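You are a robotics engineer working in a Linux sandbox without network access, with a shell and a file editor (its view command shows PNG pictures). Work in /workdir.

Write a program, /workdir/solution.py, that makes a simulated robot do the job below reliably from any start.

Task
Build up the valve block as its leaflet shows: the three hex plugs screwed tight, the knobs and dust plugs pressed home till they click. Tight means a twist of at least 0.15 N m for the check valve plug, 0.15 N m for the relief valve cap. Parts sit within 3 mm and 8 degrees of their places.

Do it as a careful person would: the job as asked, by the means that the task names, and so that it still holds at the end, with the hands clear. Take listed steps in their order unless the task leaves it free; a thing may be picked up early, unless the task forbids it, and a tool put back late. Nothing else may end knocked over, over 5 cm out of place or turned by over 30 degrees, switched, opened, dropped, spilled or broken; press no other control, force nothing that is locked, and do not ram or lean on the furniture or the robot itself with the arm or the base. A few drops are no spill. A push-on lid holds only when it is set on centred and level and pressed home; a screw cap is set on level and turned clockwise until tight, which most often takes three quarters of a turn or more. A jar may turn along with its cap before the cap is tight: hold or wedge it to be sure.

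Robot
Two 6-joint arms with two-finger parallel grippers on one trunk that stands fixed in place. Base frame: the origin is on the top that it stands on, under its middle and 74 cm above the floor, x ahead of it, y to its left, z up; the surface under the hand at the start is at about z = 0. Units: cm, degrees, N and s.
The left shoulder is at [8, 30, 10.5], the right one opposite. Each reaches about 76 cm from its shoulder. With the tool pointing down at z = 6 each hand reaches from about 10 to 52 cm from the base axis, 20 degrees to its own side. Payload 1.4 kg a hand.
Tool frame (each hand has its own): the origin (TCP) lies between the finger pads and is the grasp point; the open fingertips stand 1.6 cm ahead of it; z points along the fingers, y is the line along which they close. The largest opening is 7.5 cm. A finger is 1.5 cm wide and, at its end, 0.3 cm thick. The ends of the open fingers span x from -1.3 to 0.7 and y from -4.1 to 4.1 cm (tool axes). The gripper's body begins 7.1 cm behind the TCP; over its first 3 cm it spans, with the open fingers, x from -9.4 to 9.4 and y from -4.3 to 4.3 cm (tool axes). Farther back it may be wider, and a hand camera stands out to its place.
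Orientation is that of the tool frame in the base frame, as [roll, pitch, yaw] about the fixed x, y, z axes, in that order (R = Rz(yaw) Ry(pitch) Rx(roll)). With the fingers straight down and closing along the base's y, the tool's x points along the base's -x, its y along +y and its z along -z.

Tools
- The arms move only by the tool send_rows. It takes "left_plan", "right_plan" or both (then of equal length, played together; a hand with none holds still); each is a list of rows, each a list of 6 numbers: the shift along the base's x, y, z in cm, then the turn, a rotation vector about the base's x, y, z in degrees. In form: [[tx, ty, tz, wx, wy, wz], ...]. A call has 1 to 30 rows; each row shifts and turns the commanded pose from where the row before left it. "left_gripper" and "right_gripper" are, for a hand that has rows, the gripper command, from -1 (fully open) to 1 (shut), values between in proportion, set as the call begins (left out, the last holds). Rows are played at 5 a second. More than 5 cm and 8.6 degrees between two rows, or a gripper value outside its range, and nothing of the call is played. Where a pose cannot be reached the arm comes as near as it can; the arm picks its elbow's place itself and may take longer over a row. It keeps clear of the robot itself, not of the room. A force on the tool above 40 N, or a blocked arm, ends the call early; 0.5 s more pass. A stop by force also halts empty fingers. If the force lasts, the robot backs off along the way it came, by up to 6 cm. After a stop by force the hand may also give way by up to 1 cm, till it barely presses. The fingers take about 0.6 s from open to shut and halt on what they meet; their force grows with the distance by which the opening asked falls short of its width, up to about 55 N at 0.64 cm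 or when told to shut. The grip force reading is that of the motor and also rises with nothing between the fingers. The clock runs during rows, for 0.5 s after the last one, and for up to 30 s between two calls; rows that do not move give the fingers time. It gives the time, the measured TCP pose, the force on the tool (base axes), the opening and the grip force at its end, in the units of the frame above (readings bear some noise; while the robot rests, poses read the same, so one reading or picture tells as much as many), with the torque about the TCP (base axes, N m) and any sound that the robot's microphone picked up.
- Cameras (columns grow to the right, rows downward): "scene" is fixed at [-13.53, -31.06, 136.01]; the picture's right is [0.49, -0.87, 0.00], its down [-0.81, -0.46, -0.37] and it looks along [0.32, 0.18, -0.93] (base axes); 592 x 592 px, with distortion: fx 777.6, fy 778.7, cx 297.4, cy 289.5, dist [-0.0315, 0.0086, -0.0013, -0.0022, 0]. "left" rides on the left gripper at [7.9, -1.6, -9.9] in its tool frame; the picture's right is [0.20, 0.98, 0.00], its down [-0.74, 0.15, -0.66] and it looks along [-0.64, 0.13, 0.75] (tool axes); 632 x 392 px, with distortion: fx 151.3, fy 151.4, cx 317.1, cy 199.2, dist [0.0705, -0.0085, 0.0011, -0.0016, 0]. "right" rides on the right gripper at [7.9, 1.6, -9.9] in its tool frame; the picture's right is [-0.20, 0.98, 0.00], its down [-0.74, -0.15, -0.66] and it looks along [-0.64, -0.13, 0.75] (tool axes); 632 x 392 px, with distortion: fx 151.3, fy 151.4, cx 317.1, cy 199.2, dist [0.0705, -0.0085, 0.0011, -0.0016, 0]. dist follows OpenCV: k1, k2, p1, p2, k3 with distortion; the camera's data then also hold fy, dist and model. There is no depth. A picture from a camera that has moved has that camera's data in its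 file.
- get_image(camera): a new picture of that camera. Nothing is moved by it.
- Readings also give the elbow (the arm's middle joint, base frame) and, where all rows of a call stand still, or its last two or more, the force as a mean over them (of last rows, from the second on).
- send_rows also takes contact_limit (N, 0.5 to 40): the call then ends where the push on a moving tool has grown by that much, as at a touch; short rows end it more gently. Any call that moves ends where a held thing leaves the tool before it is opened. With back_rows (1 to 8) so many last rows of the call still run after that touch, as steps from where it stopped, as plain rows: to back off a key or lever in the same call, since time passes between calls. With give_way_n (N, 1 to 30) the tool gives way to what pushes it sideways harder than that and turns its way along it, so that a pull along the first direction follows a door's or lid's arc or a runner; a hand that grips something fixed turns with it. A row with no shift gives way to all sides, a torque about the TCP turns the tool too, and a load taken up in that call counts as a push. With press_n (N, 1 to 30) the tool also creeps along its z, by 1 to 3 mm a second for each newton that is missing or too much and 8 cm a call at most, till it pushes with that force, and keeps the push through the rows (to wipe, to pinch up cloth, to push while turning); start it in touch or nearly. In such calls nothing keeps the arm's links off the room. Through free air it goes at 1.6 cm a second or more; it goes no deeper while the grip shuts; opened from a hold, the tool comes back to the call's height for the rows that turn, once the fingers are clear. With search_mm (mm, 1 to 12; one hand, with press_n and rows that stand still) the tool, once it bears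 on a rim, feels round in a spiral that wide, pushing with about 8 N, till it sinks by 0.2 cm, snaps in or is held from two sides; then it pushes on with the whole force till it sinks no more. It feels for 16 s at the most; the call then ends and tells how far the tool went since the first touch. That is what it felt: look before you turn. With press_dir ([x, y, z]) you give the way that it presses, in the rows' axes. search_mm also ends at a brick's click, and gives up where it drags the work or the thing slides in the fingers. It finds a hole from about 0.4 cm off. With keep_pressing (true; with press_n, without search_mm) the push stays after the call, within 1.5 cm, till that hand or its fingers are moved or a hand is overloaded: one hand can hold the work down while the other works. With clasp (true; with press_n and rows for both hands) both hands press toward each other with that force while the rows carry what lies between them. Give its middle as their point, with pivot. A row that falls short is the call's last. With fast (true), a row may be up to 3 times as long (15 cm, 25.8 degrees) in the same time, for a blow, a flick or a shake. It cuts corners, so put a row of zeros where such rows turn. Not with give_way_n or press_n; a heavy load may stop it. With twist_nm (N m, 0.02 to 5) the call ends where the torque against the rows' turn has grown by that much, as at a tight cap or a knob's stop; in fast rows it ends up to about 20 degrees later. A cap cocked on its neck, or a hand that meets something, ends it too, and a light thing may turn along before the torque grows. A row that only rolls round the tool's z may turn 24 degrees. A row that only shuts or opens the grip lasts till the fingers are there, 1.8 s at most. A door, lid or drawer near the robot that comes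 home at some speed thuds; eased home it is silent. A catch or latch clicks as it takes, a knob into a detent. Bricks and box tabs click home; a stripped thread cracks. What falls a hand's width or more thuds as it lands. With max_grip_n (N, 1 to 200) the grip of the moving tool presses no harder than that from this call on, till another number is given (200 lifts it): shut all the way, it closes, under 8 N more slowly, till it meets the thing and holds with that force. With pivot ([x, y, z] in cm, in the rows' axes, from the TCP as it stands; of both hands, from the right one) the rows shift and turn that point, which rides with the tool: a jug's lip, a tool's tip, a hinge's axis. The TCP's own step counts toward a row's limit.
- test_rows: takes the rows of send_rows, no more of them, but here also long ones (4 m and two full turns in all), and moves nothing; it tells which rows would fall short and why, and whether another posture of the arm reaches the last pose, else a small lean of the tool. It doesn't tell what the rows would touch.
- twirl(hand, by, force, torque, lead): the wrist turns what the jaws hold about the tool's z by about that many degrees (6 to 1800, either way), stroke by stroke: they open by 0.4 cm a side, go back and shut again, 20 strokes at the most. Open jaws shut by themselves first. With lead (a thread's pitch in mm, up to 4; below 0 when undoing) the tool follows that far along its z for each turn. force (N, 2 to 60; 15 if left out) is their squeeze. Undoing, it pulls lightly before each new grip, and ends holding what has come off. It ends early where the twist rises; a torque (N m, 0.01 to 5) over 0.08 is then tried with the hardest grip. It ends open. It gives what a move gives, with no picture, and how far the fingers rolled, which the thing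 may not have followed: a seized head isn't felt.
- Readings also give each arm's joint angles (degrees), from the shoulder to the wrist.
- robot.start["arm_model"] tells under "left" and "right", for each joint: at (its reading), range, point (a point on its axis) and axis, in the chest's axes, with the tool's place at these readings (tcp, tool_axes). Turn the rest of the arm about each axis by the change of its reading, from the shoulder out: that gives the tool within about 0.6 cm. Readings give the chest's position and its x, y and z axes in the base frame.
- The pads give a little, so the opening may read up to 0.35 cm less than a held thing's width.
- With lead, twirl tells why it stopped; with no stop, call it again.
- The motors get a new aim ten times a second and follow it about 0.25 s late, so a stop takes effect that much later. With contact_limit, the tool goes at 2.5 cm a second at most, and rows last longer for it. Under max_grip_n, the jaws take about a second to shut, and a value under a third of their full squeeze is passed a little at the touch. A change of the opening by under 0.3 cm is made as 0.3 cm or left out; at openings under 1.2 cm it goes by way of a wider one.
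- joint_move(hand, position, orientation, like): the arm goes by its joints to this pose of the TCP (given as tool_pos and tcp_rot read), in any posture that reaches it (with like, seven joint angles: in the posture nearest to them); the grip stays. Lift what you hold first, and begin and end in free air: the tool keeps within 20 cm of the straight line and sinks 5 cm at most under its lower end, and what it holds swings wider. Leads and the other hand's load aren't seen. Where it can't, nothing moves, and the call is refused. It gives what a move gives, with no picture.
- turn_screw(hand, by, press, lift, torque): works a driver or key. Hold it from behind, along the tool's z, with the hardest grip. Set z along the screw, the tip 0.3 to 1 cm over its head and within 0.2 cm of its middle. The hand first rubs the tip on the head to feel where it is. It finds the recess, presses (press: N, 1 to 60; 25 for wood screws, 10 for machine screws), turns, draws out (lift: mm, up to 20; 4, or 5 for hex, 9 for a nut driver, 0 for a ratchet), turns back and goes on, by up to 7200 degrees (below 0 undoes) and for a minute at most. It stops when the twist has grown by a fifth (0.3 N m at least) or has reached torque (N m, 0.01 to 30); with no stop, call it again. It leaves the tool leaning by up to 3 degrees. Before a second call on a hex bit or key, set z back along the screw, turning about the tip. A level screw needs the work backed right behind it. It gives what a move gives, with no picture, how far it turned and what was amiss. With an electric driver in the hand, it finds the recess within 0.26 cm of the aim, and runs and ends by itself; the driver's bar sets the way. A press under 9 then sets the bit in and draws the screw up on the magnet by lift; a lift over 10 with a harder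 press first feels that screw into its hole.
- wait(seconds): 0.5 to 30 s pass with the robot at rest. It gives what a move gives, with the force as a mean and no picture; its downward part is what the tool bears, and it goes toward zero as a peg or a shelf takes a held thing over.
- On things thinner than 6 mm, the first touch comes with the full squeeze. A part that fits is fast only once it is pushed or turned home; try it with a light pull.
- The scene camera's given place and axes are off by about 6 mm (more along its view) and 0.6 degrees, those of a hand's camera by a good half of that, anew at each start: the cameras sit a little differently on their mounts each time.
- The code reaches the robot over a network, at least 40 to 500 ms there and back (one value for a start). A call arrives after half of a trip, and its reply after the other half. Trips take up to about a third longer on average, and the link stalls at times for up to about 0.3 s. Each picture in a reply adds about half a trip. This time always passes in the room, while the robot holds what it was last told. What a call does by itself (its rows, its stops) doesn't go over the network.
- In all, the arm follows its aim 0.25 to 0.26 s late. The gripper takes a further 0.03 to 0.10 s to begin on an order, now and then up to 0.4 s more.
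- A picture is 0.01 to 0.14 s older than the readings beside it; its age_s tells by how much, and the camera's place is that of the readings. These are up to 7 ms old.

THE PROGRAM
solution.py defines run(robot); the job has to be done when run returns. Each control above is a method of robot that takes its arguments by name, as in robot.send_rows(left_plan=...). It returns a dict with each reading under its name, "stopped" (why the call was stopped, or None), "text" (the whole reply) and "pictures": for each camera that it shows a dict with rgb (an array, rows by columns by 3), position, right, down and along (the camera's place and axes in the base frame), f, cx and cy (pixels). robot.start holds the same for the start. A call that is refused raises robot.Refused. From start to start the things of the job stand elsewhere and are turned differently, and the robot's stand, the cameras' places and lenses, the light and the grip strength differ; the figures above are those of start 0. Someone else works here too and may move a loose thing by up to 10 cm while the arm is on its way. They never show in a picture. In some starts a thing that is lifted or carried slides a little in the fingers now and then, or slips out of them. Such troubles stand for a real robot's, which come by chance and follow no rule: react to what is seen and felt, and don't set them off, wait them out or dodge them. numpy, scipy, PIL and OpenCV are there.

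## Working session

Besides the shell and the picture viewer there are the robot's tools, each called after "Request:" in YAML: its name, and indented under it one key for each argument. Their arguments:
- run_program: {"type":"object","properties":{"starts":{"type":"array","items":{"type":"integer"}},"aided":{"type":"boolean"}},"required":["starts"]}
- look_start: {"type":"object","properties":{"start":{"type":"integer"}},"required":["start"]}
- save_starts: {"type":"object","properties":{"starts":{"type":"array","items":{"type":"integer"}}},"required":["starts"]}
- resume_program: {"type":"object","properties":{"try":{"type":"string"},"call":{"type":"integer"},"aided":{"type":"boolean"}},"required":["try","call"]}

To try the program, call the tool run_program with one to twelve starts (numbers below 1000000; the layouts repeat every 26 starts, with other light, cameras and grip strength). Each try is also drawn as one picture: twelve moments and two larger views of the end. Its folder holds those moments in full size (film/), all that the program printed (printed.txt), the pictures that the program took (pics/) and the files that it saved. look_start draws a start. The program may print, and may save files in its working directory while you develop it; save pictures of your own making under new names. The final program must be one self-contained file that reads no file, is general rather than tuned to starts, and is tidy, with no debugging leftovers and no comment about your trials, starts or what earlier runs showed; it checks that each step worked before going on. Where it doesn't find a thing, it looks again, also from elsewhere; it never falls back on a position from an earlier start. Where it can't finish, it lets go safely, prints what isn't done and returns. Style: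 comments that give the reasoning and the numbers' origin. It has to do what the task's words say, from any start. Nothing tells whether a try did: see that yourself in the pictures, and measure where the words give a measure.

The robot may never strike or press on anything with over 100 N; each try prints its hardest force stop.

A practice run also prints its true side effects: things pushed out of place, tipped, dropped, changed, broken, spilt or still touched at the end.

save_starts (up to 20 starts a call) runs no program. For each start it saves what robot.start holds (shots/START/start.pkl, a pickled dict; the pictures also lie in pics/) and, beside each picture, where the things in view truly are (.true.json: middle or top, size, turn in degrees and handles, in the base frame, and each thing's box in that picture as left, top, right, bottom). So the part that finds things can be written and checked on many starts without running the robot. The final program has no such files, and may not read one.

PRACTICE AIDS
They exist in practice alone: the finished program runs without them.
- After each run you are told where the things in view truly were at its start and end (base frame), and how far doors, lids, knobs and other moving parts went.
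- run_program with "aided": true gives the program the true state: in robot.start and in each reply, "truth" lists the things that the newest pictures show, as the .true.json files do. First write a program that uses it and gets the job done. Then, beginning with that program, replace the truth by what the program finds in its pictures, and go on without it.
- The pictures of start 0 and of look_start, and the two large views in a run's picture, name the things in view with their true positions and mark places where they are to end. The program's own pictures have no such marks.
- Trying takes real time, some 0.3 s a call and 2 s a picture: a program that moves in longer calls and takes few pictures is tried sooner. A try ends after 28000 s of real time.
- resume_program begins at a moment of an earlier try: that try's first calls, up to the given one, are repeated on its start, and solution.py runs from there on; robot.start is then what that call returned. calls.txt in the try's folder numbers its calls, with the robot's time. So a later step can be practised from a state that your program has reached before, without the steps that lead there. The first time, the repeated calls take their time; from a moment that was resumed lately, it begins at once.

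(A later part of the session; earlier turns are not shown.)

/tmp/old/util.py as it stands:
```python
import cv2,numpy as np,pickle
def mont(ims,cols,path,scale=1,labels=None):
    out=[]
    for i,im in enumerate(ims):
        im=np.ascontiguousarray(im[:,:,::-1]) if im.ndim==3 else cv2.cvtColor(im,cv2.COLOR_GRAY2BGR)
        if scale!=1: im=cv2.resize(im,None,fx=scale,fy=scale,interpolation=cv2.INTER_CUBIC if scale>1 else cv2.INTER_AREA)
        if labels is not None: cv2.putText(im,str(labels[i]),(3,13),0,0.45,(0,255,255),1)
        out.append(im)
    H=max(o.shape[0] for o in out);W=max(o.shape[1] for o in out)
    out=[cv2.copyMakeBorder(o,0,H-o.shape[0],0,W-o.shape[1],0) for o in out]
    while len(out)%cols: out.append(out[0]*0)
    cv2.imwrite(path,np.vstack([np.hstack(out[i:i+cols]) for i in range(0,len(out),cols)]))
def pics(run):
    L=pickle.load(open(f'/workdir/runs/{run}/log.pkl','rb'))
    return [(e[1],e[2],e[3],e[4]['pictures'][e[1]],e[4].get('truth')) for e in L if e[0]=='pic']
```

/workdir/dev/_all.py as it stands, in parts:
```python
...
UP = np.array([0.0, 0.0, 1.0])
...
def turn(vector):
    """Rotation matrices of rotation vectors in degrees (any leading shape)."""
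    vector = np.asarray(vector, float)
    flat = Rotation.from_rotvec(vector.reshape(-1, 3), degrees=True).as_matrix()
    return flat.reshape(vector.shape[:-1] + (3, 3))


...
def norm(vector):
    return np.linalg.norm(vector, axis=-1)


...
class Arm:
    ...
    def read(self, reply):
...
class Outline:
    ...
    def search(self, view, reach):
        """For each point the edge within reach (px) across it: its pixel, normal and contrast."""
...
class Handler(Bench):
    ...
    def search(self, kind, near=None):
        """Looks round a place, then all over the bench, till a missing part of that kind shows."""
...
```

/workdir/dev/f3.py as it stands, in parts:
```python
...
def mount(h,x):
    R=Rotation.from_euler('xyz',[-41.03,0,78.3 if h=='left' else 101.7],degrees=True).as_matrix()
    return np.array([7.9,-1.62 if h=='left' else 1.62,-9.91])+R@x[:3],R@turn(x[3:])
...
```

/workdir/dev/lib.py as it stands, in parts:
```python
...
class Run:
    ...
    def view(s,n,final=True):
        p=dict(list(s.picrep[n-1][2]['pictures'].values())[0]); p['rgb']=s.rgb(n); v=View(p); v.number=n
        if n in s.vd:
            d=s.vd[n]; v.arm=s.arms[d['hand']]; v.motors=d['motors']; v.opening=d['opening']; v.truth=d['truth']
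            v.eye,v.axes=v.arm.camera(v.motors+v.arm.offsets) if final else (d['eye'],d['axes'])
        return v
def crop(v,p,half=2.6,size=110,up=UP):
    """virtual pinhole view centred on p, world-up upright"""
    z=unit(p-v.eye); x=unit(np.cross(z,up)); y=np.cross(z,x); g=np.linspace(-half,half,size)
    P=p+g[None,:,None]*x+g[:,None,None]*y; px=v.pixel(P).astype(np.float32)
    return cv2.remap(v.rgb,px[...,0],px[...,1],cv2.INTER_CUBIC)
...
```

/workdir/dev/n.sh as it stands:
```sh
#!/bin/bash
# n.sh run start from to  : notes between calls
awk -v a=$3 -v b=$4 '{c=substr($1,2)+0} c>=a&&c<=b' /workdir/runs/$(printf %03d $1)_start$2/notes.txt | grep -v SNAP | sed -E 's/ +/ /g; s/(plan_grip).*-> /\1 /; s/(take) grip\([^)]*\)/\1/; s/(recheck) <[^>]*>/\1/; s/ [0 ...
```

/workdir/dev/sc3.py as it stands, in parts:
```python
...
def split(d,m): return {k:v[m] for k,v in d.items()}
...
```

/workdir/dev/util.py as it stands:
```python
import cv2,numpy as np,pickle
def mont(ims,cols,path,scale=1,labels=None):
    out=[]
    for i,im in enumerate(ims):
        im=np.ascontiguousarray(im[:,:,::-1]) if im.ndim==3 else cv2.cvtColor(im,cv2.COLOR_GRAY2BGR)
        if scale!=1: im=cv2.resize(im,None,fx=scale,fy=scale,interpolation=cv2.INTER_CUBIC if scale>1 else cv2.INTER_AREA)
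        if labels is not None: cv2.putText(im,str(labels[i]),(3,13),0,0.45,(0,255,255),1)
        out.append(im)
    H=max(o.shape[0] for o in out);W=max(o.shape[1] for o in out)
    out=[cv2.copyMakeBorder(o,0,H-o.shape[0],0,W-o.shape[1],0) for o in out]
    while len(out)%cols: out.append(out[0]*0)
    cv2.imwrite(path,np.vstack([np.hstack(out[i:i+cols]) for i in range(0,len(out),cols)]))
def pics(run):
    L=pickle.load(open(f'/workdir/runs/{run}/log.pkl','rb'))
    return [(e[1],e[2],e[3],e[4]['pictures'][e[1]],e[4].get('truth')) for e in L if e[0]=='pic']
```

```bash
cd /workdir/dev && export OMP_NUM_THREADS=1 && cat >> hops.py <<'E'
print()
for r in rows:
    if len(r['h'])>4: print(r['run'],r['call'],r['arm'],r['kind'],r['y'],r['h'],r['rest'][-80:])
E
python hops.py | awk 'f;/^$/{f=1}'; cat job.py | head -150
```

```text
035_start241 348 right relief valve cap 0.0 [-0.06, -0.08, -0.19, -0.08, -0.07, -0.22, -0.07, -0.19, -0.06, -0.17, -0.72, -0.79]  ->  | pic82 w 2.97  local [ 0.07  0.11 -0.2 ]
035_start241 949 left spool knob -3.3 [4.07, 4.03, 4.03, 4.04, 4.02, 4.04, 4.0, 4.02, 4.02, 3.99, 4.0]  ->  | pic137 w 2.79  local [-0.01 -0.05 -0.13]
035_start243 528 right check valve plug 6.6 [-0.11, 0.08, -0.49, 0.03, -0.08, 0.01, -0.37, 0.03, -0.14, -0.0, -0.49] 7 w 2.93 truth-belief(tool) [-0.25  0.06  0.36] tilt 0 local [ 0.    0.03 -0.06]
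035_start250 739 left return spring 3.3 [-0.51, -0.54, -0.51, -0.55, -0.51, -1.06] c107 w 1.34 truth-belief(tool) [ 0.26 -0.02 -0.49] tilt 1 local [0.01 0.08 0.06]
036_start212 810 right spool knob 3.3 [4.07, 4.02, 4.0, 4.02, 4.04, 4.02, 3.99, 3.98, 4.0, 3.97, 3.96, 3.99, 3.92]  w 2.79 truth-belief(tool) [ 0.52 -0.03 -0.26] tilt 52 local [-0.07  0.01 -0.01]
036_start213 216 left check spring 6.6 [-0.72, -0.55, -1.38, -0.56, -0.57, -0.66, -1.33, -0.66, -0.95, -0.62, -1.19, -1.32] 1 w 1.64 truth-belief(tool) [-0.01 -0.23  0.17] tilt 1 local [ 0.03 -0.08  0.03]
036_start216 435 right relief valve cap 0.0 [0.2, 0.19, 0.05, 0.13, 0.14, 0.15, -0.11, 0.18, 0.14, 0.19, 0.13, 0.17, -0.35]  ->  | pic89 w 2.97  local [ 0.04  0.08 -0.07]
036_start216 1023 right spool knob -3.3 [3.72, 3.71, 3.61, 3.7, 3.65, 3.72, 3.51, 3.68, 3.54, 3.61, 3.58, 3.71, 3.06]  ->  | pic138 w 2.68  local [ 0.06  0.06 -0.05]
036_start216 1163 right spool knob -3.3 [4.01, 4.04, 4.02, 3.97, 4.03, 4.02, 4.01, 4.03, 3.98, 3.99, 3.98, 3.88, 3.86]  ->  | pic159 w 2.6  local [ 0.05  0.1  -0.03]
036_start216 1320 right spool knob -3.3 [3.93, 3.9, 3.9, 3.95, 3.94, 3.87, 3.85, 3.93, 3.85, 3.83, 3.87, 3.9, 3.66]  ->  | pic180 w 2.75  local [0.06 0.08 0.  ]
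036_start216 1511 right spool knob -3.3 [3.91, 3.91, 3.94, 3.95, 3.88, 3.89, 3.88, 3.94, 3.88, 3.91, 3.84, 3.84, 3.76]  ->  | pic219 w 2.73  local [ 0.06  0.06 -0.03]
036_start216 1663 right spool knob -3.3 [3.94, 3.93, 3.92, 3.91, 3.87, 3.88, 3.89, 3.9, 3.93, 3.9, 3.88, 3.91, 3.83]  ->  | pic240 w 2.64  local [ 0.05  0.07 -0.04]
036_start216 1815 right spool knob -3.3 [3.94, 3.94, 3.89, 3.94, 3.88, 3.88, 3.83, 3.89, 3.89, 3.92, 3.91, 3.91, 3.72]  ->  | pic261 w 2.73  local [ 0.1   0.03 -0.  ]
036_start216 2011 right spool knob -3.3 [3.85, 3.82, 3.84, 3.84, 3.79, 3.84, 3.81, 3.85, 3.8, 3.78, 3.8, 3.81, 3.68]  ->  | pic300 w 2.64  local [ 0.08  0.06 -0.07]
036_start216 2166 right spool knob -3.3 [3.86, 3.86, 3.85, 3.85, 3.84, 3.8, 3.73, 3.76, 3.78, 3.8, 3.65, 3.79, 3.25]  ->  | pic321 w 2.71  local [ 0.08  0.03 -0.05]
036_start216 2317 right spool knob -3.3 [3.92, 3.92, 3.85, 3.91, 3.9, 3.86, 3.82, 3.92, 3.86, 3.85, 3.78, 3.83, 3.59]  ->  | pic342 w 2.6  local [ 0.08  0.02 -0.08]
036_start216 2503 right spool knob -3.3 [3.94, 3.81, 3.89, 3.8, 3.84, 3.85, 3.85, 3.84, 3.88, 3.81, 3.66, 3.79, 3.64]  ->  | pic379 w 2.71  local [ 0.08  0.04 -0.07]
036_start270 863 left valve spool 3.3 [-0.22, -0.22, -0.21, -0.23, -0.25, -0.4, -1.58] 1 w 1.51 truth-belief(tool) [ 0.28 -0.12 -0.07] tilt 2 local [-0.06 -0.09 -0.1 ]
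037_start268 863 right spool knob -3.3 [3.75, 3.73, 3.69, 3.76, 3.66, 3.78, 3.65, 3.52, 3.7, 3.62, 3.7, 3.69, 3.72, 3.58, 3.5]  w 2.74 truth-belief(tool) [ 0.67  0.13 -0.33] tilt 94 local [ 0.06  0.07 -0.02]
037_start283 219 left check spring 6.6 [-0.7, -0.71, -0.66, -0.66, -0.66, -1.46] 8 w 1.69 truth-belief(tool) [ 0.25 -0.06 -0.11] tilt 2 local [ 0.09 -0.11  0.08]
038_start273 159 right relief spring 0.0 [-0.9, -0.92, -0.96, -0.94, -0.96, -1.61] 44 w 2.1 truth-belief(tool) [ 0.34  0.14 -0.25] tilt 0 local [ 0.04  0.03 -0.03]
038_start278 444 left check valve plug 6.6 [-0.27, -0.17, -0.49, -0.18, -0.38, -0.04, -0.4, -0.21, -0.65] 1 w 3.01 truth-belief(tool) [ 0.01 -0.07  0.26] tilt 0 local [ 0.01 -0.07 -0.07]
038_start286 696 right check valve plug -6.6 [-0.51, -0.5, -0.26, -0.25, -0.28, -0.54, -0.05, -0.65]  ->  | pic110 w 2.65  local [ 0.11  0.08 -0.04]
# ---- tracing of the real job (dev only)
Grip.__new__.__defaults__=(0,0,0,0)
def _t(p,name,lim=99):
    T=[t for t in (_STATE['truth'] or []) if name.endswith(t['name'])]
    t=min(T,key=lambda t:norm(p-t['centre'])) if T else None
    return t if t is not None and norm(p-t['centre'])<lim else None
def _s(x):
    if isinstance(x,Part): return f"<{x.kind.name} {np.round(x.centre,2)} t{tilt_of(x.axis):.0f} g{x.gain:.1f} m{x.match:.2f}>"
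    if isinstance(x,Arm): return x.hand
    if isinstance(x,Seat): return f"[{x.kind.name} {x.bore[1]:+.1f}]"
    if isinstance(x,Grip): return f"grip({x.arm.hand} tilt {tilt_of(-x.axes[:,2]):.0f} op {x.opening:.1f} direct {x.direct} askew {x.askew} risk {x.risk:.1f} left {x.left:.0f} q {np.round(x.joints[0])})"
    if isinstance(x,View): return f"pic{getattr(x,'number','')}"
    if isinstance(x,Kind): return x.name
    if isinstance(x,(tuple,list)): return ' '.join(_s(y) for y in x[:6])
    if isinstance(x,np.ndarray): return str(np.round(x,2)) if x.size<=3 else ''
    return str(x)[:120]
def _trace(cls,name,after=None,before=None,quiet=False):
    f=cls.__dict__.get(name)
    if f is None: return
    def g(self,*a,**k):
        if before: before(self,*a)
        try: r=f(self,*a,**k)
        except Trouble as e:
            if not hasattr(e,'seen'): note('  !!',name,type(e).__name__,e); e.seen=1
            raise
        except Exception as e:
            if not hasattr(e,'seen'): note('  !! BUG',name,type(e).__name__,e,_tb.format_exc()[-700:].replace('\n',' // ')); e.seen=1
            raise
        x=after(self,r,*a) if after else ''
        if not quiet: note('  '+name,_s(a),'->',_s(r),'|',x if x is not None else '')
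        return r
    setattr(cls,name,g)
def _vs(part):
    t=part and _t(part.centre,part.kind.name,12)
    return t and f"truth-belief {np.round(t['centre']-part.centre,2)} tilt {t['tilt']}"
def _held(job,arm,err=0):
    if arm.load is None: return ''
    p,A=arm.pose(); c=arm.load.posed(p,A).centre+err; t=_t(c,arm.load.kind.name,4)
    return f"pic{_STATE['pics']} w {arm.width} "+(f"truth-belief(tool) {np.round((t['centre']-c)@A,2)} tilt {t['tilt']}" if t else '')
_snap=Bench.snap
def _sn(self,arm):
    v=_snap(self,arm); _LASTV[0]=v; d=_VIEWS[-1]
    d.update(load=None if arm.load is None else (arm.load.kind.name,arm.load.centre.copy(),arm.load.axis.copy()),why=[f.name for f in _tb.extract_stack()[-7:-1] if f.name!='g'],
             parts=[(p.kind.name,p.centre.copy(),p.axis.copy(),p.perched) for p in self.room.parts],fitted=[(p.kind.name,p.centre.copy()) for p in self.room.fitted],seat=_STATE.get('seat'))
    return v
Bench.snap=_sn
def _fit0(job,seat):
    _STATE['seat']=(seat.kind.name,seat.bore); note('FIT',_s(seat),'cpu',round(_time.process_time()))
    if SNAPS: save(job,_s(seat))
def _fit1(job,r,seat):
    t=_t(seat.part().centre,seat.kind.name,5); return f"pic{_STATE['pics']} "+(f"truth {np.round(t['centre']-seat.part().centre,2)} tilt {t['tilt']}" if t else 'no truth')
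_trace(Job,'fit',_fit1,_fit0)
_trace(Job,'tighten',lambda j,r,seat:(j.snap(max(j.arms,key=lambda a:norm(a.joints-a.home))) and _fit1(j,r,seat)))
_trace(Job,'is_tight',lambda j,r,arm:(j.twist(arm),arm.width))
def _again(j,arm): return f' local {np.round(arm.local,2)}'
_inh=Finder.in_hand; _LASTV=[0]
_trace(Job,'hover',lambda j,r,arm,seat:_held(j,arm)+_again(j,arm))
_trace(Handler,'touch'); _trace(Job,'over'); _trace(Job,'centre_ring'); _trace(Job,'ring_offset',lambda j,r,arm,seat:_fit1(j,r,seat)); _trace(Job,'has_dropped'); _trace(Handler,'take_stock',before=lambda j,*a:note('  STOCK'),quiet=True); _trace(Handler,'examine')
_loc=Finder.locate
def _lo(f,views,part,*a):
    r=_loc(f,views,part,*a)
    if _tb.extract_stack()[-2].name in('take',): note('    look',_s(r),'shift',r and r.centre-part.centre,_vs(r))
    return r
Finder.locate=_lo
_trace(Job,'lower'); _trace(Job,'press_home'); _trace(Job,'recover',before=lambda j,*a:note('  RECOVER'),quiet=True)
_trace(Handler,'plan_grip',quiet=True); _trace(Handler,'set_down'); _trace(Handler,'search',before=lambda j,*a:note('  SEARCH',_s(a)))
_trace(Handler,'take',lambda j,r,grip,*a:_held(j,grip.arm)); _trace(Bench,'look_at'); _trace(Bench,'travel',quiet=True); _trace(Handler,'fetch',quiet=True)
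_trace(Finder,'recheck',lambda f,r,part,view:str(_vs(r or part))+(' DOUBT' if r and r.doubtful else ''))
_trace(Finder,'find_hole',lambda f,r,k,v:k.axis); _trace(Handler,'plan_rest')
_trace(Finder,'in_hand',lambda f,r,arm,*a:f"shift {np.round(r.centre-arm.load.centre,2)}")
_trace(Arm,'push',lambda a,r,*x:(a.load.posed(*a.pose()).at(0).round(2).tolist(),a.reply[a.hand+'_wrist_force'],a.reply.get('heard'),a.width))
_h=Job.height; _HC=[0]
def _hh(arm):
    r=_h(arm)
    if _HC[0]!=_STATE['calls'] and _tb.extract_stack()[-2].name!='press_home': note('    height',r,arm.load.posed(*arm.pose()).at(0),arm.reply[arm.hand+'_wrist_force'],arm.reply.get('heard') or '')
    _HC[0]=_STATE['calls']; return r
Job.height=staticmethod(_hh)
_send=Arm.send
def _sd(self,*a,**k):
    try: return _send(self,*a,**k)
    finally:
        r=self.reply
        if r['stopped'] and 'torque grew' not in r['stopped'] or 'out of reach' in r['text']: note('    STOP',self.hand,r['stopped'],[l for l in r['text'].split('\n') if 'reach' in l])
        if r.get('heard'): note('    heard',r['heard'])
Arm.send=_sd
SNAPS=True
def _prep(job,r): 
    keep(job); note('block',job.block.origin,'able',[a.hand for a in job.able],'cpu',round(_time.process_time()))
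    for p in job.room.parts: note('   ',_s(p))
_trace(Job,'prepare',_prep,quiet=True)
def _main(robot):
    if 'RESUME' in globals():
        job=load(robot,*RESUME); keep(job)
        try: job.build(); print('built')
        except Trouble as e: print('Not done:',e)
        job.stand_back()
    elif 'MODE' in globals(): MODE(robot)
    else: _run(robot)
```

```bash
cd /workdir/dev && W=170 ./n.sh 35 241 335 400 | head -24; echo; W=170 ./n.sh 35 243 515 590| head -26; echo;  W=170 ./n.sh 36 216 420 500| head -26; echo; W=170 ./n.sh 38 286 680 740| head -24
```

```text
[339 p79] touch grip(right tilt 0 op 4.6 direct True askew False risk 0.0 left 0 q [13. 39. 73. 68. 90. 3.]) -> 0.37775591938936254 | 
[341 p80] look <relief valve cap [ 44.28 -20.64 1.6 ] t0 g6.3 m0.56> shift [0.11 0.11 0. ] None
[345 p81] in_hand right pic81 -> <relief valve cap [-0.14 0. 2.22] t180 g8.0 m0.75> | shift [-0.2 0. -0. ]
[345 p81] take <relief valve cap [ 44.28 -20.64 1.6 ] t0 g6.1 m0.66> pic79 -> None | pic81 w 2.97 
[348 p82] in_hand right pic82 0.85 -> <relief valve cap [ 0.33 -0. 2.22] t180 g7.3 m0.70> | shift [ 0.47 -0. 0. ]
[348 p82] hover right [relief valve cap +0.0] -> | pic82 w 2.97 local [ 0.07 0.11 -0.2 ]
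[353 p82] height -0.06 [23.8 5.03 6.44] [2.9, 2.6, 4.6] 
[358 p82] height -0.08 [23.99 5.09 6.42] [2.2, 3.0, 3.1] 
[359 p82] height -0.19 [23.98 5.08 6.31] [1.5, 2.1, 13.5] 
[363 p82] height -0.08 [23.61 4.92 6.42] [2.5, 2.8, 3.5] 
[367 p82] height -0.07 [23.7 5.07 6.43] [1.3, 2.8, 3.2] 
[368 p82] height -0.22 [23.68 5.04 6.28] [2.1, 2.3, 11.8] 
[371 p82] height -0.07 [23.75 4.72 6.43] [1.7, 2.7, 2.6] 
[372 p82] height -0.19 [23.74 4.69 6.31] [1.5, 1.6, 13.4] 
[375 p82] height -0.06 [24.12 5.04 6.44] [2.3, 3.3, 3.4] 
[376 p82] height -0.17 [24.12 5.04 6.33] [1.8, 2.7, 12.0] 
[382 p82] height -0.72 [23.32 4.73 5.78] [2.4, 6.0, 1.5] 
[383 p82] height -0.79 [23.24 4.77 5.71] [3.0, 4.0, 7.7] 
[383 p82] lower right [relief valve cap +0.0] -> None | 

[518 p94] touch grip(right tilt 0 op 4.2 direct True askew False risk 0.0 left 0 q [ 64. 35. 79. 67. 90. -26.]) -> -0.3546956537284402 | 
[520 p95] look <check valve plug [24.17 3.63 2.15] t0 g0.0 m0.00> shift [0. 0. 0.] truth-belief [0.03 0.07 0.05] tilt 0
[525 p96] in_hand right pic96 -> <check valve plug [0.38 0. 2.08] t180 g3.5 m0.42> | shift [0.34 0. 0. ]
[525 p96] take <check valve plug [24.17 3.63 2.15] t0 g6.5 m0.71> pic94 -> None | pic96 w 2.93 truth-belief(tool) [-0.45 0.04 0.4 ] tilt 1
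[528 p97] hover right [check valve plug +6.6] -> | pic97 w 2.93 truth-belief(tool) [-0.25 0.06 0.36] tilt 0 local [ 0. 0.03 -0.06]
[533 p97] height -0.11 [23.7 -3.68 6.39] [0.7, 0.7, 10.1] 
[537 p97] height 0.08 [23.87 -3.34 6.58] [1.5, 1.6, 6.8] 
[541 p97] height -0.49 [23.43 -4.02 6.01] [1.2, 1.4, 10.3] 
[545 p97] height 0.03 [23.59 -3.43 6.53] [1.0, 3.0, 9.1] 
[548 p97] height -0.08 [23.82 -3.62 6.42] [0.1, 3.0, 13.5] 
[557 p97] height 0.01 [23.85 -3.3 6.51] [1.0, 1.5, 12.0] 
[562 p97] height -0.37 [23.47 -3.93 6.13] [1.1, 2.8, 7.7] 
[566 p97] height 0.03 [23.67 -3.18 6.53] [0.4, 1.2, 10.1] 
[571 p97] height -0.14 [23.73 -3.94 6.36] [1.8, 2.3, 11.2] 
[574 p97] height -0.0 [24.02 -3.45 6.5 ] [1.5, 1.7, 11.9] 
[581 p97] height -0.49 [23.41 -3.98 6.01] [1.8, 1.2, 8.5] 
[581 p97] !! lower Trouble the check valve plug does not go in
[581 p97] RECOVER
[582 p97] plan_rest right [check valve plug +6.6] -> [ 39.24 -17.94 3.5 ] <check valve plug [ 39. -18.14 1.35] t0 g0.0 m0.00> | 
[589 p97] set_down right [check valve plug +6.6] -> <check valve plug [ 39. -18.14 1.35] t0 g2.0 m2.00> | 
[589 p97] FIT [check valve plug +6.6] cpu 98

[425 p86] touch grip(right tilt 0 op 4.6 direct True askew False risk 0.0 left 0 q [-34. 24. 96. 60. 90. -34.]) -> 0.1071863390977013 | 
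[427 p87] look <relief valve cap [ 33.08 -50.6 1.6 ] t0 g9.9 m0.77> shift [-0.05 -0.16 0. ] None
[432 p88] in_hand right pic88 -> <relief valve cap [0.08 0. 2.2 ] t179 g7.7 m0.70> | shift [0.08 0. 0. ]
[432 p88] take <relief valve cap [ 33.08 -50.6 1.6 ] t0 g9.4 m0.73> pic86 -> None | pic88 w 3.21 
[435 p89] in_hand right pic89 0.85 -> <relief valve cap [0.65 0. 2.21] t179 g6.5 m0.61> | shift [0.57 0. 0.01]
[435 p89] hover right [relief valve cap +0.0] -> | pic89 w 2.97 local [ 0.04 0.08 -0.07]
[443 p89] height 0.2 [ 23.8 -10.08 6.7 ] [1.4, 1.7, 14.0] 
[446 p89] height 0.19 [ 23.86 -10.01 6.69] [1.3, 2.7, 14.0] 
[449 p89] height 0.05 [ 23.52 -10.4 6.55] [0.8, 0.8, 14.4] 
[458 p89] height 0.13 [ 23.57 -10.05 6.63] [1.3, 0.9, 14.1] 
[466 p89] height 0.14 [ 23.95 -10.16 6.64] [1.3, 2.5, 15.4] 
[472 p89] height 0.15 [24.04 -9.8 6.65] [1.9, 2.2, 14.3] 
[475 p89] height -0.11 [ 23.31 -10.62 6.39] [0.0, 1.6, 11.4] 
[479 p89] height 0.18 [23.75 -9.83 6.68] [1.9, 1.1, 12.6] 
[482 p89] height 0.14 [ 23.8 -10.46 6.64] [0.3, 3.8, 13.7] 
[485 p89] height 0.19 [ 24.03 -10.14 6.69] [1.2, 2.1, 13.4] 
[488 p89] height 0.13 [ 23.47 -10.18 6.63] [0.3, 1.8, 12.5] 
[495 p89] height 0.17 [24.11 -9.74 6.67] [0.4, 2.9, 12.5] 
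[499 p89] height -0.35 [ 23.17 -10.77 6.15] [1.6, 1.7, 8.1] 
[499 p89] !! lower Trouble the relief valve cap does not go in
[499 p89] RECOVER
[500 p89] plan_rest right [relief valve cap +0.0] -> [ 39.65 -19.91 3.83] <relief valve cap [ 39. -20.15 1.6 ] t0 g0.0 m0.00> | 

[687 p107] touch grip(right tilt 0 op 4.2 direct True askew False risk 0.0 left 0 q [-16. 28. 91. 61. 90. -6.]) -> 0.09773863336757142 | 
[689 p108] look <check valve plug [ 38.74 -39.96 1.35] t0 g6.4 m0.63> shift [-0.05 0.05 0. ] truth-belief [0.36 0.06 0.05] tilt 0
[693 p109] in_hand right pic109 -> <check valve plug [-0.03 0. 2.1 ] t180 g3.2 m0.40> | shift [-0.02 0. -0. ]
[693 p109] take <check valve plug [ 38.74 -39.96 1.35] t0 g6.8 m0.64> pic107 -> None | pic109 w 2.65 truth-belief(tool) [-0.31 0.06 -0.19] tilt 1
[696 p110] hover right [check valve plug -6.6] -> | pic110 w 2.65 local [ 0.11 0.08 -0.04]
[699 p110] height -0.51 [23.79 -6.74 5.99] [2.2, 1.7, 8.6] 
[702 p110] height -0.5 [23.83 -6.74 6. ] [2.3, 0.6, 9.2] 
[705 p110] height -0.26 [23.74 -6.85 6.24] [1.8, 2.7, 10.5] 
[708 p110] height -0.25 [23.66 -6.73 6.25] [1.5, 1.7, 11.1] 
[715 p110] height -0.28 [23.89 -6.87 6.22] [1.1, 3.4, 8.2] 
[718 p110] height -0.54 [23.82 -6.72 5.96] [2.1, 1.1, 8.9] 
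[727 p110] height -0.05 [23.71 -6.84 6.45] [2.0, 0.6, 11.5] 
[731 p110] height -0.65 [23.91 -6.52 5.85] [2.4, 1.9, 4.4] 
[731 p110] lower right [check valve plug -6.6] -> None | 
```

```bash
cd /workdir && cat src/60_look.py
```

```text
# ---------------------------------------------------------------------------------------------
# Getting about and getting one's bearings
# ---------------------------------------------------------------------------------------------


def aimed(heading, tilt=0.0, roll=0.0):
    """Tool axes: turned about the vertical, the fingertips tilted away from the hand's camera."""
    heading, tilt, roll = (np.asarray(angle, float)[..., None] for angle in (heading, tilt, roll))
    return turn(heading * UP) @ turn(tilt * [0, -1, 0]) @ turn(roll * [1, 0, 0]) @ DOWN


class Bench:
    """The two arms in their room: how they get about, and how they find out where they are."""

    def __init__(self, robot):
        self.robot = robot
        self.arms = [Arm(robot, "left"), Arm(robot, "right")]
        self.room = Room(self.arms)
        self.sightings = []
        self.views = []
        self.able = []  # the arms that are calibrated

    @property
    def block(self):
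        return self.room.block

    def travel(self, arm, goal, opening=None, rest=4):
        """Takes an arm to a posture by a clear way, with the other arm folded away.

        An arm that is held up backs off the way it came, and keeps away from there.
        """
        for other in self.arms:
            if other is not arm and not other.folded and goal is not arm.home:
                self.travel(other, other.home, rest=1)
        for _ in range(3):
            path = np.vstack([arm.joints, self.room.route(arm, goal, max(arm.width, opening or 0))])
            if arm.follow(path[1:], speed=15 if arm.load else 25, rest=rest, opening=opening):
                return
            arm.snags.append(arm.joints)
            way = np.vstack([np.linspace(*leg, 12, endpoint=False) for leg in zip(path, path[1:])])
            away = length(way, arm.joints)
            back = way[:away.argmin() + 1][::-1]
            arm.follow(back[:1 + (length(back, arm.joints) < 7).sum()], speed=10, free=False)
            if length(goal, arm.snags[-1]) < 4:
                break
        raise Trouble(f"the {arm.hand} arm did not get there")

    def view_from(self, arm, goal):
        """A picture from that posture or, if the arm cannot get there, from where it is."""
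        with suppress(Trouble):
            self.travel(arm, goal, WIDE)
        return self.snap(arm)

    def snap(self, arm):
        """A hand's picture, with what its own hand and the rest of the robot hide in it."""
        return self.furnish(arm.picture())

    def furnish(self, view):
        view.hidden = hand_mask(view.arm, view.opening)
        bulks = [[column[4 * (arm is view.arm):] for column in arm.bulk()] for arm in self.arms]
        mast = [np.outer([0, 4, 8, 12, 16, 20], UP), np.array([5.6, 5.6, 3.5, 3.5, 3.5, 3.5])]
        view.bulk = [np.concatenate(column) for column in zip(mast, *bulks)]
        return view

    def lookouts(self, arm, low, high, count=500, heights=(12, 16)):
        """Random postures in free air, with the TCP over that part of the bench."""
        random = self.room.random
        points = np.c_[random.uniform(low, high, (count, 2)), random.uniform(*heights, count)]
        outward = np.degrees(np.arctan2(*(points - arm.base).T[1::-1]))
        axes = turn(outward[:, None] * UP) @ turn(random.uniform(0, 30, (count, 1)) * [0, -1, 0])
        axes = axes @ aimed(random.uniform(-105, 105, count), 0, random.uniform(-8, 8, count))
        joints, reached = arm.solve(points, axes)
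        joints = joints[reached]
        return joints[self.room.clearance(arm, joints, WIDE) > 1.5] if len(joints) else joints

    def sight(self, view, reaches=(4, 2.5, 1.5), spread=(0.15, 0.4)):
        """Fits a hand's view to the block, and learns from it. None if the block is not seen."""
        fitted, agree, share = self.block.fit(view, view.hidden, reaches, spread)
        if agree < 60 or share < 0.5:
            return None
        self.sightings.append((view.arm, view.motors, self.block.local(fitted.eye),
                               self.block.axes.T @ fitted.axes))
        return fitted

    def fitted_view(self, view):
        """A view with its camera's pose fitted to the block, if it shows enough of that."""
        arm, hidden = view.arm, view.hidden.copy()
        for part in self.room.tall() + ([arm.load.posed(*arm.pose())] if arm.load else []):
            outline = part.points(part.kind.rings + [0, 0.15]).reshape(-1, 3)
            fill_hull(hidden, view.pixel(np.maximum(outline, [-99, -99, TOP])))
        fitted, agree, share = self.block.fit(view, hidden)
        return fitted if agree >= 40 and share > 0.4 else view

    def align(self, arm, point):
        """Corrects the arm by a look at the block, for that point near the hand."""
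        view = self.snap(arm)
        fitted = self.fitted_view(view)
        arm.correct(fitted.eye + fitted.axes @ view.axes.T @ (point - view.eye) - point)
        return fitted

    def find_mount(self, arm):
        views = []
        for opening in (WIDE, 0.0, 2.8):
            arm.hold(5, opening)
            views.append(arm.picture())
        fit_mount(arm, views)

    def calibrate_arm(self, arm):
        """Looks at the block from six unlike postures and fits the joints' offsets to that."""
        middle = self.block.origin[:2]
        postures = self.lookouts(arm, middle - [16, 22], middle + [12, 22], 900)
        hidden = hand_mask(arm, WIDE)
        worth = np.array([self.block.in_sight(view, hidden).sum()
                          / max(norm(view.eye - self.block.origin), 17) ** 2
                          for view in map(arm.view_from, postures)])
        if (worth > 0.2).sum() < 6:
            return False
        postures = postures[worth >= max(0.2, np.sort(worth)[-40:][0])]
        visited, good = [arm.joints], 0
        for _ in range(12):
            apart = np.min([norm((postures - joints) * [1, 1, 1, 1, 1, 0.4])
                            for joints in visited], axis=0)
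            goal = postures[apart.argmax() if good else apart.argmin() if len(visited) == 1
                            else self.room.random.integers(len(postures))]
            visited.append(goal)
            view = self.view_from(arm, goal)
            self.views.append(view)
            if not (good and self.sight(view, (7, 5, 3, 2, 1.5), (0.5, 1.0))):
                found = spot_block(view, hidden)
                if found is None:
                    continue
                block, fitted = found
                self.sightings.append((arm, view.motors, block.local(fitted.eye),
                                       block.axes.T @ fitted.axes))
            calibrate(self.arms, self.block, self.sightings)
            good += 1
            if good == 6:
                break
        return good >= 3

    def find_block(self):
        """The block, roughly: from the pictures at hand, or else by looking about."""
        found = spot_block(View(self.robot.start["pictures"]["scene"]))
        for attempt in range(16):
            if found:
                return found[0]
            arm = self.arms[attempt % 2]
            postures = self.lookouts(arm, [14, -40], [30, 40], 200)
            target = [26, (0, -10, 10, -25, -20, 25, 30, -35)[attempt // 2], TOP]
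            hidden = hand_mask(arm, WIDE)
            probe = Block(*target[:2], 0)
            worth = [probe.in_sight(view, hidden).sum() / max(norm(view.eye - target), 24) ** 2
                     for view in map(arm.view_from, postures)]
            found = spot_block(self.view_from(arm, postures[np.argmax(worth)]), hidden)
        raise Trouble("the block was not found")

    def bearings(self):
        for arm in self.arms:
            self.find_mount(arm)
        self.room.block = self.find_block()
        for arm in sorted(self.arms, key=lambda arm: norm(arm.base - self.block.origin)):
            if self.calibrate_arm(arm):
                self.able.append(arm)
        for view in self.views:
            view.eye, view.axes = view.arm.camera(view.motors + view.arm.offsets)
        for arm in self.able:
            arm.tint = bench_tint([view for view in self.views if view.arm is arm], self.block)
        self.views = [view for view in self.views if view.arm in self.able]
        for view in self.views:
            view.cache.clear()

    @staticmethod
    def preview(arm, joints, hidden):
        """What the hand's camera would see from a posture; only its own hand counts as in the way."""
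        view = arm.view_from(joints)
        view.hidden, view.bulk = hidden, ((), ())
        return view

    def ground_seen(self, view, cells):
        """Which cells, 1 cm over what parts stand on, a view shows from near and steeply enough.

        Once the furniture is known, grey parts there would also have to stand out against it.
        """
        way = cells - view.eye
        good = view.holds(cells, 12) & (norm(way) < 33) & (-way[:, 2] > 0.55 * norm(way))
        good &= lookup(view.hidden, view.pixel(cells)) == 0
        good &= ~self.room.behind_block(view.eye, cells, 0.2)
        for height in np.unique(cells[good, 2]) if self.room.surveyed else ():
            these = good & (cells[:, 2] == height)
            probes = cells[these, None] + np.outer([0, 1], UP)
            good[these] = ~self.room.unclear(view, probes, height - 1, grey=True).any(1)
        return good

    def survey(self, middle=None, radius=np.inf, views=()):
        """Yields new views till they and the given ones show that part of the bench."""
        x, y = np.meshgrid(np.arange(2, 58 if self.room.surveyed else 52, 1.5),
                           np.arange(-47, 43, 1.5) + self.block.origin[1])
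        cells = np.c_[x.ravel(), y.ravel(), np.zeros(x.size)]
        cells[:, 2] = self.room.level(cells) + 1
        cells = cells[box_distance(cells, *self.room.body()[0]) > 0.8]
        cells = cells[cells[:, 2] < TRAY_TOP + 2]
        if middle is None:
            cells = cells[cells[:, 0] > 4]
        else:
            cells = cells[norm((cells - middle)[:, :2]) < radius]
        for arm in self.arms:
            cells = cells[norm(cells - arm.base) > 6]
        if not len(cells):
            return
        unseen = np.ones(len(cells), bool)
        for view in views:
            unseen &= ~self.ground_seen(view, cells)
        nearest = np.array([norm(cells - arm.base) for arm in self.able]).argmin(0)
        for arm in sorted(self.able, key=lambda arm: -norm(arm.joints - arm.home)):
            own = nearest == self.able.index(arm)
            if (own & unseen).sum() < 3:
                continue
            hidden, spots = hand_mask(arm, WIDE, 8), cells[own, :2]
            postures = self.lookouts(arm, spots.min(0) - 10, spots.max(0) + 10, 800)
            sees = np.array([self.ground_seen(self.preview(arm, joints, hidden), cells)
                             for joints in postures]).reshape(-1, len(cells))
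            while (gain := (sees & unseen & own).sum(1)).max(initial=0) >= 3:
                best = (gain / (norm(postures - arm.joints) + 300)).argmax()
                view = self.view_from(arm, postures[best])
                unseen &= ~(self.ground_seen(view, cells) | sees[best])
                yield view

    def look_at(self, part, unlike=()):
        """A near view of a part from a free posture, if possible from another side than these.

        A knob's hole may be anywhere round it, and shows up to 72 degrees off the line of sight.
        """
        level, grey = self.room.level(part.centre), part.kind.colour in GREYS
        probes = part.centre + np.vstack([np.zeros(3), part.kind.radius * circle(6)])
        earlier = unit(np.reshape([view.eye for view in unlike], (-1, 3)) - part.centre)
        sides = unit(np.vstack([circle(24) + rise * UP for rise in (0.3, -0.1, -0.6)]))
        sides, options = sides[(sides @ earlier.T < 0.3).all(1)], []
        for arm in self.able:
            hidden = hand_mask(arm, WIDE, 6)
            for joints in self.lookouts(arm, part.centre[:2] - 14, part.centre[:2] + 14, 300,
                                        (4.5 if part.kind is KNOB else level + 5, 14)):
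                view = self.preview(arm, joints, hidden)
                way = view.eye - part.centre
                if view.holds(probes, 25).all():
                    clear = 1 - self.room.unclear(view, probes, level, grey).mean()
                    fresh = norm(unit(way) - earlier).min(initial=0.8)
                    if part.kind is KNOB:
                        fresh = (sides @ unit(way) > 0.3).sum() / 10
                    options.append((clear ** 3 * (0.3 + fresh) / max(norm(way), 15), arm, joints))
        if not options:
            raise Trouble(f"there is no view of the {part.kind.name}")
        return self.view_from(*max(options, key=lambda option: option[0])[1:])
```

```bash
cd /workdir/dev && export OMP_NUM_THREADS=1 && python - <<'E'
import glob,re,os,numpy as np
for d in sorted(glob.glob('/workdir/runs/03[4-9]_start*')):
    if not os.path.exists(d+'/notes.txt'): continue
    L=open(d+'/notes.txt').read().splitlines()
    for i,l in enumerate(L):
        m=re.search(r'in_hand (\w+) pic(\d+) 0.85 -> <(.*?) \[(.*?)\] t(\d+) g\S+ m(\S+)> \| shift \[(.*?)\]',l)
        if m:
            s=np.array(m[7].split(),float)
            if np.linalg.norm(s)>0.25:
                hs=[]
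                for k in L[i+2:]:
                    if 'height' in k: hs.append(float(k.split('height')[1].split()[0]))
                    elif 'lower' in k: break
                print(os.path.basename(d),l[:12],m[3],'m',m[6],'shift',s,re.sub(r' +',' ',L[i+1].split('|')[-1])[:70],hs[:6],len(hs))
E
```

```text
035_start241 [317 p76 592 check valve o-ring m 0.44 shift [ 0.2   0.23 -0.11]  pic76 w 0.49 truth-belief(tool) [0.09 0.03 0.31] tilt 4 local [-0.05  [0.15] 1
035_start241 [348 p82 648 relief valve cap m 0.70 shift [ 0.47 -0.    0.  ]  pic82 w 2.97 local [ 0.07 0.11 -0.2 ] [-0.06, -0.08, -0.19, -0.08, -0.07, -0.22] 12
035_start241 [759 p105 15 return spring m 0.37 shift [ 0.69 -0.    0.01]  pic105 w 1.32 truth-belief(tool) [ 0.28 0.08 -0.12] tilt 1 local [ 0. [-0.93] 1
035_start244 [339 p69 655 check valve o-ring m 0.34 shift [ 0.23  0.16 -0.07]  pic69 w 0.49 truth-belief(tool) [ 0.24 -0.13 0.26] tilt 4 local [ 0.1 [0.21] 1
035_start252 [335 p79 646 relief valve cap m 0.68 shift [ 0.4  -0.    0.08]  pic79 w 2.98 local [-0.06 0.22 -0.16] [-0.57] 1
036_start212 [239 p58 444 relief valve o-ring m -0.07 shift [-0.96 -0.39 -0.19]  pic58 w 0.44 truth-belief(tool) [ 0.14 -0.48 -1.58] tilt 72 local [ 0 [0.22] 1
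036_start216 [435 p89 879 relief valve cap m 0.61 shift [0.57 0.   0.01]  pic89 w 2.97 local [ 0.04 0.08 -0.07] [0.2, 0.19, 0.05, 0.13, 0.14, 0.15] 13
037_start279 [277 p68 494 check valve o-ring m 0.42 shift [ 0.19 -0.18 -0.08]  pic68 w 0.5 truth-belief(tool) [ 0.01 -0.17 0.18] tilt 1 local [-0.01 [0.33] 1
037_start283 [407 p99 874 relief valve cap m 0.66 shift [0.31 0.   0.03]  pic99 w 2.97 local [ 0.08 0.08 -0.09] [-0.73] 1
037_start284 [772 p112 16 return spring m 0.42 shift [0.73 0.   0.06]  pic112 w 1.3 truth-belief(tool) [0.09 0.23 0.02] tilt 1 local [ 0.04  [-0.96] 1
037_start285 [736 p103 16 return spring m 0.37 shift [0.61 0.   0.05]  pic103 w 1.33 truth-belief(tool) [ 0.18 0.12 -0.12] tilt 1 local [ 0. [-1.07] 1
038_start274 [1030 p155 2 blue dust plug m 0.68 shift [0.26 0.   0.17]  pic155 w 1.56 local [ 0.28 -0.05 -0.3 ] [-0.23, -0.51, -0.85] 3
038_start303 [411 p100 88 relief valve cap m 0.68 shift [0.31 0.   0.03]  pic100 w 2.98 local [ 0.01 -0. -0.2 ] [-0.93] 1
038_start31 [289 p64 510 relief valve o-ring m 0.28 shift [ 0.36 -0.2  -0.09]  pic64 w 0.37 truth-belief(tool) [0.05 0.07 0.49] tilt 16 local [ 0.12 [0.38] 1
```

```bash
cd /workdir/dev && export OMP_NUM_THREADS=1 && sed -n 220,368p ../src/40_parts.py; grep -h "0.85 -> <relief valve cap" ../runs/03[5-8]_*/notes.txt | sed -E 's/.*<relief valve cap//' | tr -s ' ' | head -40
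```

```text
    return view.cache["maps"][colour] / np.float32(255)


def slopes(image):
    """Squared slopes of an image, over all its channels: with the angle doubled, and in size."""
    x, y = (np.atleast_3d(cv2.Sobel(image, cv2.CV_32F, *way, scale=1 / 8))
            for way in ((1, 0), (0, 1)))
    return (x * x - y * y).sum(2), 2 * (x * y).sum(2), (x * x + y * y).sum(2)


class Patch:
    """A small, straight-on, undistorted cut of a view round a point, to hold parts against.

    A part scores by its colour inside its silhouette and by edges along its outlines.
    """

    SLACK = 11  # cells by which a part is shifted about
    BAND = 0.5  # a cm of outline counts as much as this many square cm of colour

    def __init__(self, view, centre, half, step):
        self.view, self.step = view, step
        self.range = norm(centre - view.eye)
        self.ray = (centre - view.eye) / self.range
        self.plane = across(self.ray)
        self.half = int(half / step) + self.SLACK
        grid = np.arange(-self.half, self.half + 1) * step
        self.points = centre + np.stack(np.meshgrid(grid, grid), -1) @ self.plane
        self.pixels = view.pixel(self.points).astype(np.float32)
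        self.known = view.holds(self.points, 1).astype(np.float32)
        self.evidence = {}

    def cut(self, image):
        return cv2.remap(image, self.pixels, None, cv2.INTER_LINEAR,
                         borderMode=cv2.BORDER_REPLICATE)

    def project(self, points):
        way = points - self.view.eye
        scale = self.range / self.step / (way @ self.ray)
        return (way @ self.plane.T) * scale[..., None] + self.half

    def canvas(self):
        """A blank sheet three times as fine as the patch."""
        return np.zeros(3 * np.array(self.known.shape), np.uint8)

    def corners(self, points):
        """Points on a canvas, as OpenCV takes them."""
        return np.round((self.project(points) * 3 + 1) * 16).astype(np.int32)

    def paint(self, canvas, points, shade):
        hull = cv2.convexHull(self.corners(points).reshape(-1, 2))
        return cv2.fillConvexPoly(canvas, hull, shade, cv2.LINE_8, 4)

    def shrunk(self, canvas):
        return cv2.resize(canvas, self.known.shape, interpolation=cv2.INTER_AREA) / np.float32(100)

    def drawing(self, part):
        """A part with its sides at 1 and the end faces that show at 2."""
        kind, canvas = part.kind, self.canvas()
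        order = 1 if part.axis @ self.ray < 0 else -1
        for piece in kind.pieces[::order]:
            points = part.points(piece)[::order]
            self.paint(canvas, points, 100)
            if len(piece) < 5:  # the other pieces are rounded
                self.paint(canvas, points[-1], 200)
        if len(kind.hole):
            points = part.points(kind.hole)[::order]
            self.paint(canvas, points[-1], 100)
            canvas *= np.maximum.reduce([self.paint(np.ones_like(canvas), ring, 0)
                                         for ring in points])
        return self.shrunk(canvas)

    def gleam(self, part):
        """Where polished steel looks grey as it mirrors the room above, and not the brown bench."""
        canvas = self.canvas()
        for piece in part.kind.pieces[::1 if part.axis @ self.ray < 0 else -1]:
            points = part.points(np.vstack([piece[0] * [1, 0], piece, piece[-1] * [1, 0]]))
            beside = np.roll(points, -1, 1)
            facets = np.stack([points[:-1], beside[:-1], beside[1:], points[1:]], 2).reshape(-1, 4, 3)
            normals = unit(np.cross(facets[:, 2] - facets[:, 0], facets[:, 3] - facets[:, 1]))
            facing = normals @ self.ray
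            lit = (facing < 0) & ((self.ray - 2 * facing[:, None] * normals) @ self.view.up > 0.1)
            self.paint(canvas, points, 0)
            for facet in self.corners(facets[lit]):
                cv2.fillConvexPoly(canvas, facet, 100, cv2.LINE_8, 4)
        return self.shrunk(canvas)

    def hide(self, part):
        self.known *= 1 - grown(np.minimum(self.drawing(part), 1), 5)

    def clues(self, kind):
        """What each cell adds if it is inside the part, or on an outline that runs either way."""
        if "edges" not in self.evidence:
            along, slant, size = slopes(log_colours(self.cut(self.view.rgb)))
            scale = grown(size, 5) + (0.35 * self.step) ** 2
            sure = 1 - grown(1 - self.known, 3)
            self.evidence["edges"] = [along / scale * sure, slant / scale * sure, -0.15 * sure]
        if kind not in self.evidence:
            share = (self.cut(colour_map(self.view, kind.colour)) - kind.faint) * self.known
            self.evidence[kind] = cv2.merge([share] + self.evidence["edges"]) * self.step ** 2
        return self.evidence[kind]

    def evenness(self):
        """What each cell adds if it is on a flat end face, which is lit alike all over."""
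        if "even" not in self.evidence:
            size = slopes(log_colours(self.cut(self.view.rgb))[..., 2])[2]
            self.evidence["even"] = (0.7 - 2 * size / (size + (0.5 * self.step) ** 2)) * (
                1 - grown(1 - self.known, 3)) * self.step ** 2
        return self.evidence["even"]

    def scores(self, part, faces):
        """The part's score at each shift by whole cells, and the most that it could score.

        Its faces tell its poses apart, but not it from the bare bench, so they count on demand.
        """
        kind = part.kind
        drawing = self.drawing(part)
        coloured = self.gleam(part) if kind.colour == "steel" else drawing
        along, slant, size = slopes(cv2.GaussianBlur(drawing, (0, 0), 0.5))
        weight = self.BAND / self.step * np.minimum(np.sqrt(size), 0.4) / (size + 1e-6)
        shape = cv2.merge([np.minimum(coloured, 1), along * weight, slant * weight, size * weight])
        inner = slice(self.SLACK, -self.SLACK)
        most = (shape * self.known[..., None]).sum((0, 1)) @ [1 - kind.faint, 0, 0, 0.5]
        scores = cv2.matchTemplate(self.clues(kind), shape[inner, inner], cv2.TM_CCORR)
        if faces:
            face = np.float32((drawing > 1.9) & (grown(size, 3) < 0.003))
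            scores += cv2.matchTemplate(self.evenness(), face[inner, inner], cv2.TM_CCORR)
        return scores, most * self.step ** 2


def best_place(patches, part, shifts, faces=False):
    """The part, moved by that one of the shifts at which it scores best in all patches."""
    total, most = np.zeros(len(shifts)), 1e-3
    for patch in patches:
        scores, full = patch.scores(part, faces)
        if len(patches) > 1:  # views from far apart agree only to about 0.2 cm
            scores = (scores + 2 * grown(scores, 5)) / 3
        moves = patch.project(part.centre + shifts) - patch.project(part.centre) + patch.SLACK
        total += map_coordinates(scores, moves.T[::-1], order=3, mode="nearest")
        most += full
    found = Part(part.kind, part.centre + shifts[total.argmax()], part.axis)
    found.views = [patch.view for patch in patches]
    found.gain, found.match = total.max() / len(patches), total.max() / most
    return found


def square(half, step):
    """Level shifts that fill a square."""
    steps = np.arange(-half, half + step / 2, step)
    return np.array([[x, y, 0] for x in steps for y in steps])
 [0.2 0. 2.04] t180 g6.7 m0.61> | shift [0.21 0. 0. ]
 [ 0.16 -0. 2.13] t180 g6.5 m0.61> | shift [ 0.01 -0. -0. ]
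 [0.02 0. 2.04] t180 g6.8 m0.61> | shift [ 0.13 -0. 0. ]
 [ 0.01 -0. 2. ] t180 g6.1 m0.57> | shift [ 0.01 -0. 0. ]
 [ 0.33 -0. 2.22] t180 g7.3 m0.70> | shift [ 0.47 -0. 0. ]
 [ 0.01 -0. 2.06] t180 g6.3 m0.61> | shift [0.07 0. 0. ]
 [-0.03 -0. 2.12] t180 g6.5 m0.58> | shift [ 0.01 -0. 0. ]
 [ 0.32 -0. 2.38] t180 g6.9 m0.62> | shift [ 0.13 -0. 0. ]
 [-0.28 -0. 2.22] t168 g6.6 m0.68> | shift [ 0.4 -0. 0.08]
 [ 0.08 -0. 2.07] t180 g6.9 m0.65> | shift [ 0.05 -0. 0. ]
 [0.14 0. 2.13] t180 g6.5 m0.58> | shift [0.13 0. 0. ]
 [-0.02 -0. 2.05] t180 g6.4 m0.59> | shift [0.09 0. 0. ]
 [0.65 0. 2.21] t179 g6.5 m0.61> | shift [0.57 0. 0.01]
 [ 0.04 -0. 1.99] t180 g6.6 m0.61> | shift [ 0.09 0. -0. ]
 [-0. 0. 2.2] t180 g6.0 m0.54> | shift [-0.09 -0. 0. ]
 [0.08 0. 2.07] t180 g6.7 m0.64> | shift [0.17 0. 0. ]
 [-0.3 0. 2.25] t168 g6.7 m0.62> | shift [ 0.07 -0. 0.01]
 [ 0.1 -0. 2.03] t180 g6.6 m0.60> | shift [0.03 0. 0. ]
 [ 0.03 -0. 2.01] t180 g6.9 m0.63> | shift [ 0.13 -0. 0. ]
 [0.04 0. 2.14] t180 g6.4 m0.58> | shift [0.21 0. 0.02]
 [0.03 0. 2.03] t180 g6.1 m0.56> | shift [-0.07 0. -0.01]
 [-0.02 0. 2.21] t180 g6.5 m0.63> | shift [0.17 0. 0.02]
 [-0.03 0. 2.1 ] t180 g6.4 m0.59> | shift [-0.03 0. -0. ]
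 [0.01 0. 2.18] t180 g6.3 m0.61> | shift [0.09 0. 0.01]
 [0.05 0. 2.09] t180 g6.6 m0.59> | shift [0.03 0. 0. ]
 [0.26 0. 2.2 ] t180 g6.9 m0.66> | shift [0.31 0. 0.03]
 [0.15 0. 2.17] t180 g6.0 m0.53> | shift [0.05 0. 0. ]
 [-0.18 0. 2.08] t180 g6.6 m0.62> | shift [0.03 0. 0. ]
 [0.26 0. 2.11] t180 g7.3 m0.66> | shift [0.23 0. 0.02]
 [-0.04 0. 2.19] t180 g6.8 m0.62> | shift [0.01 0. 0. ]
 [0.31 0. 2.11] t180 g6.3 m0.59> | shift [0.17 0. 0.01]
 [0.1 0. 2.15] t180 g6.6 m0.63> | shift [0.15 0. 0.01]
 [-0.22 0. 2.07] t168 g6.9 m0.66> | shift [0.16 0. 0.04]
 [-0.12 0. 2.14] t180 g6.5 m0.63> | shift [-0.01 0. -0. ]
 [0.08 0. 2.2 ] t180 g6.2 m0.58> | shift [0.09 0. 0.01]
 [-0.08 0. 2.08] t180 g6.3 m0.57> | shift [-0.07 0. -0.01]
 [0.37 0. 2.16] t180 g7.1 m0.68> | shift [0.31 0. 0.03]
 [0.17 0. 2.07] t180 g6.5 m0.62> | shift [0.19 0. 0.02]
```

```bash
cd /workdir/dev && export OMP_NUM_THREADS=1 && python - <<'E'
from lib import *
ims=[];lab=[]
for rn,ps in (((35,241),(81,82)),((36,216),(88,89)),((37,283),(98,99)),((38,303),(99,100))):
    r=Run(rn)
    for n in ps:
        v=r.view(n,False); a=v.arm
        loc=copy.copy(v); loc.eye=a.nominal_eye+a.given_axes@a.mount[:3]; loc.axes=a.given_axes@turn(a.mount[3:])
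        ims.append(crop(loc,np.array([0,0,2.1]),3.2,250,up=-UP)); lab.append(f'{rn[1]} {n}')
mont(ims,4,'../v/a.png',1,lab)
E
```

```text
(no output)
```

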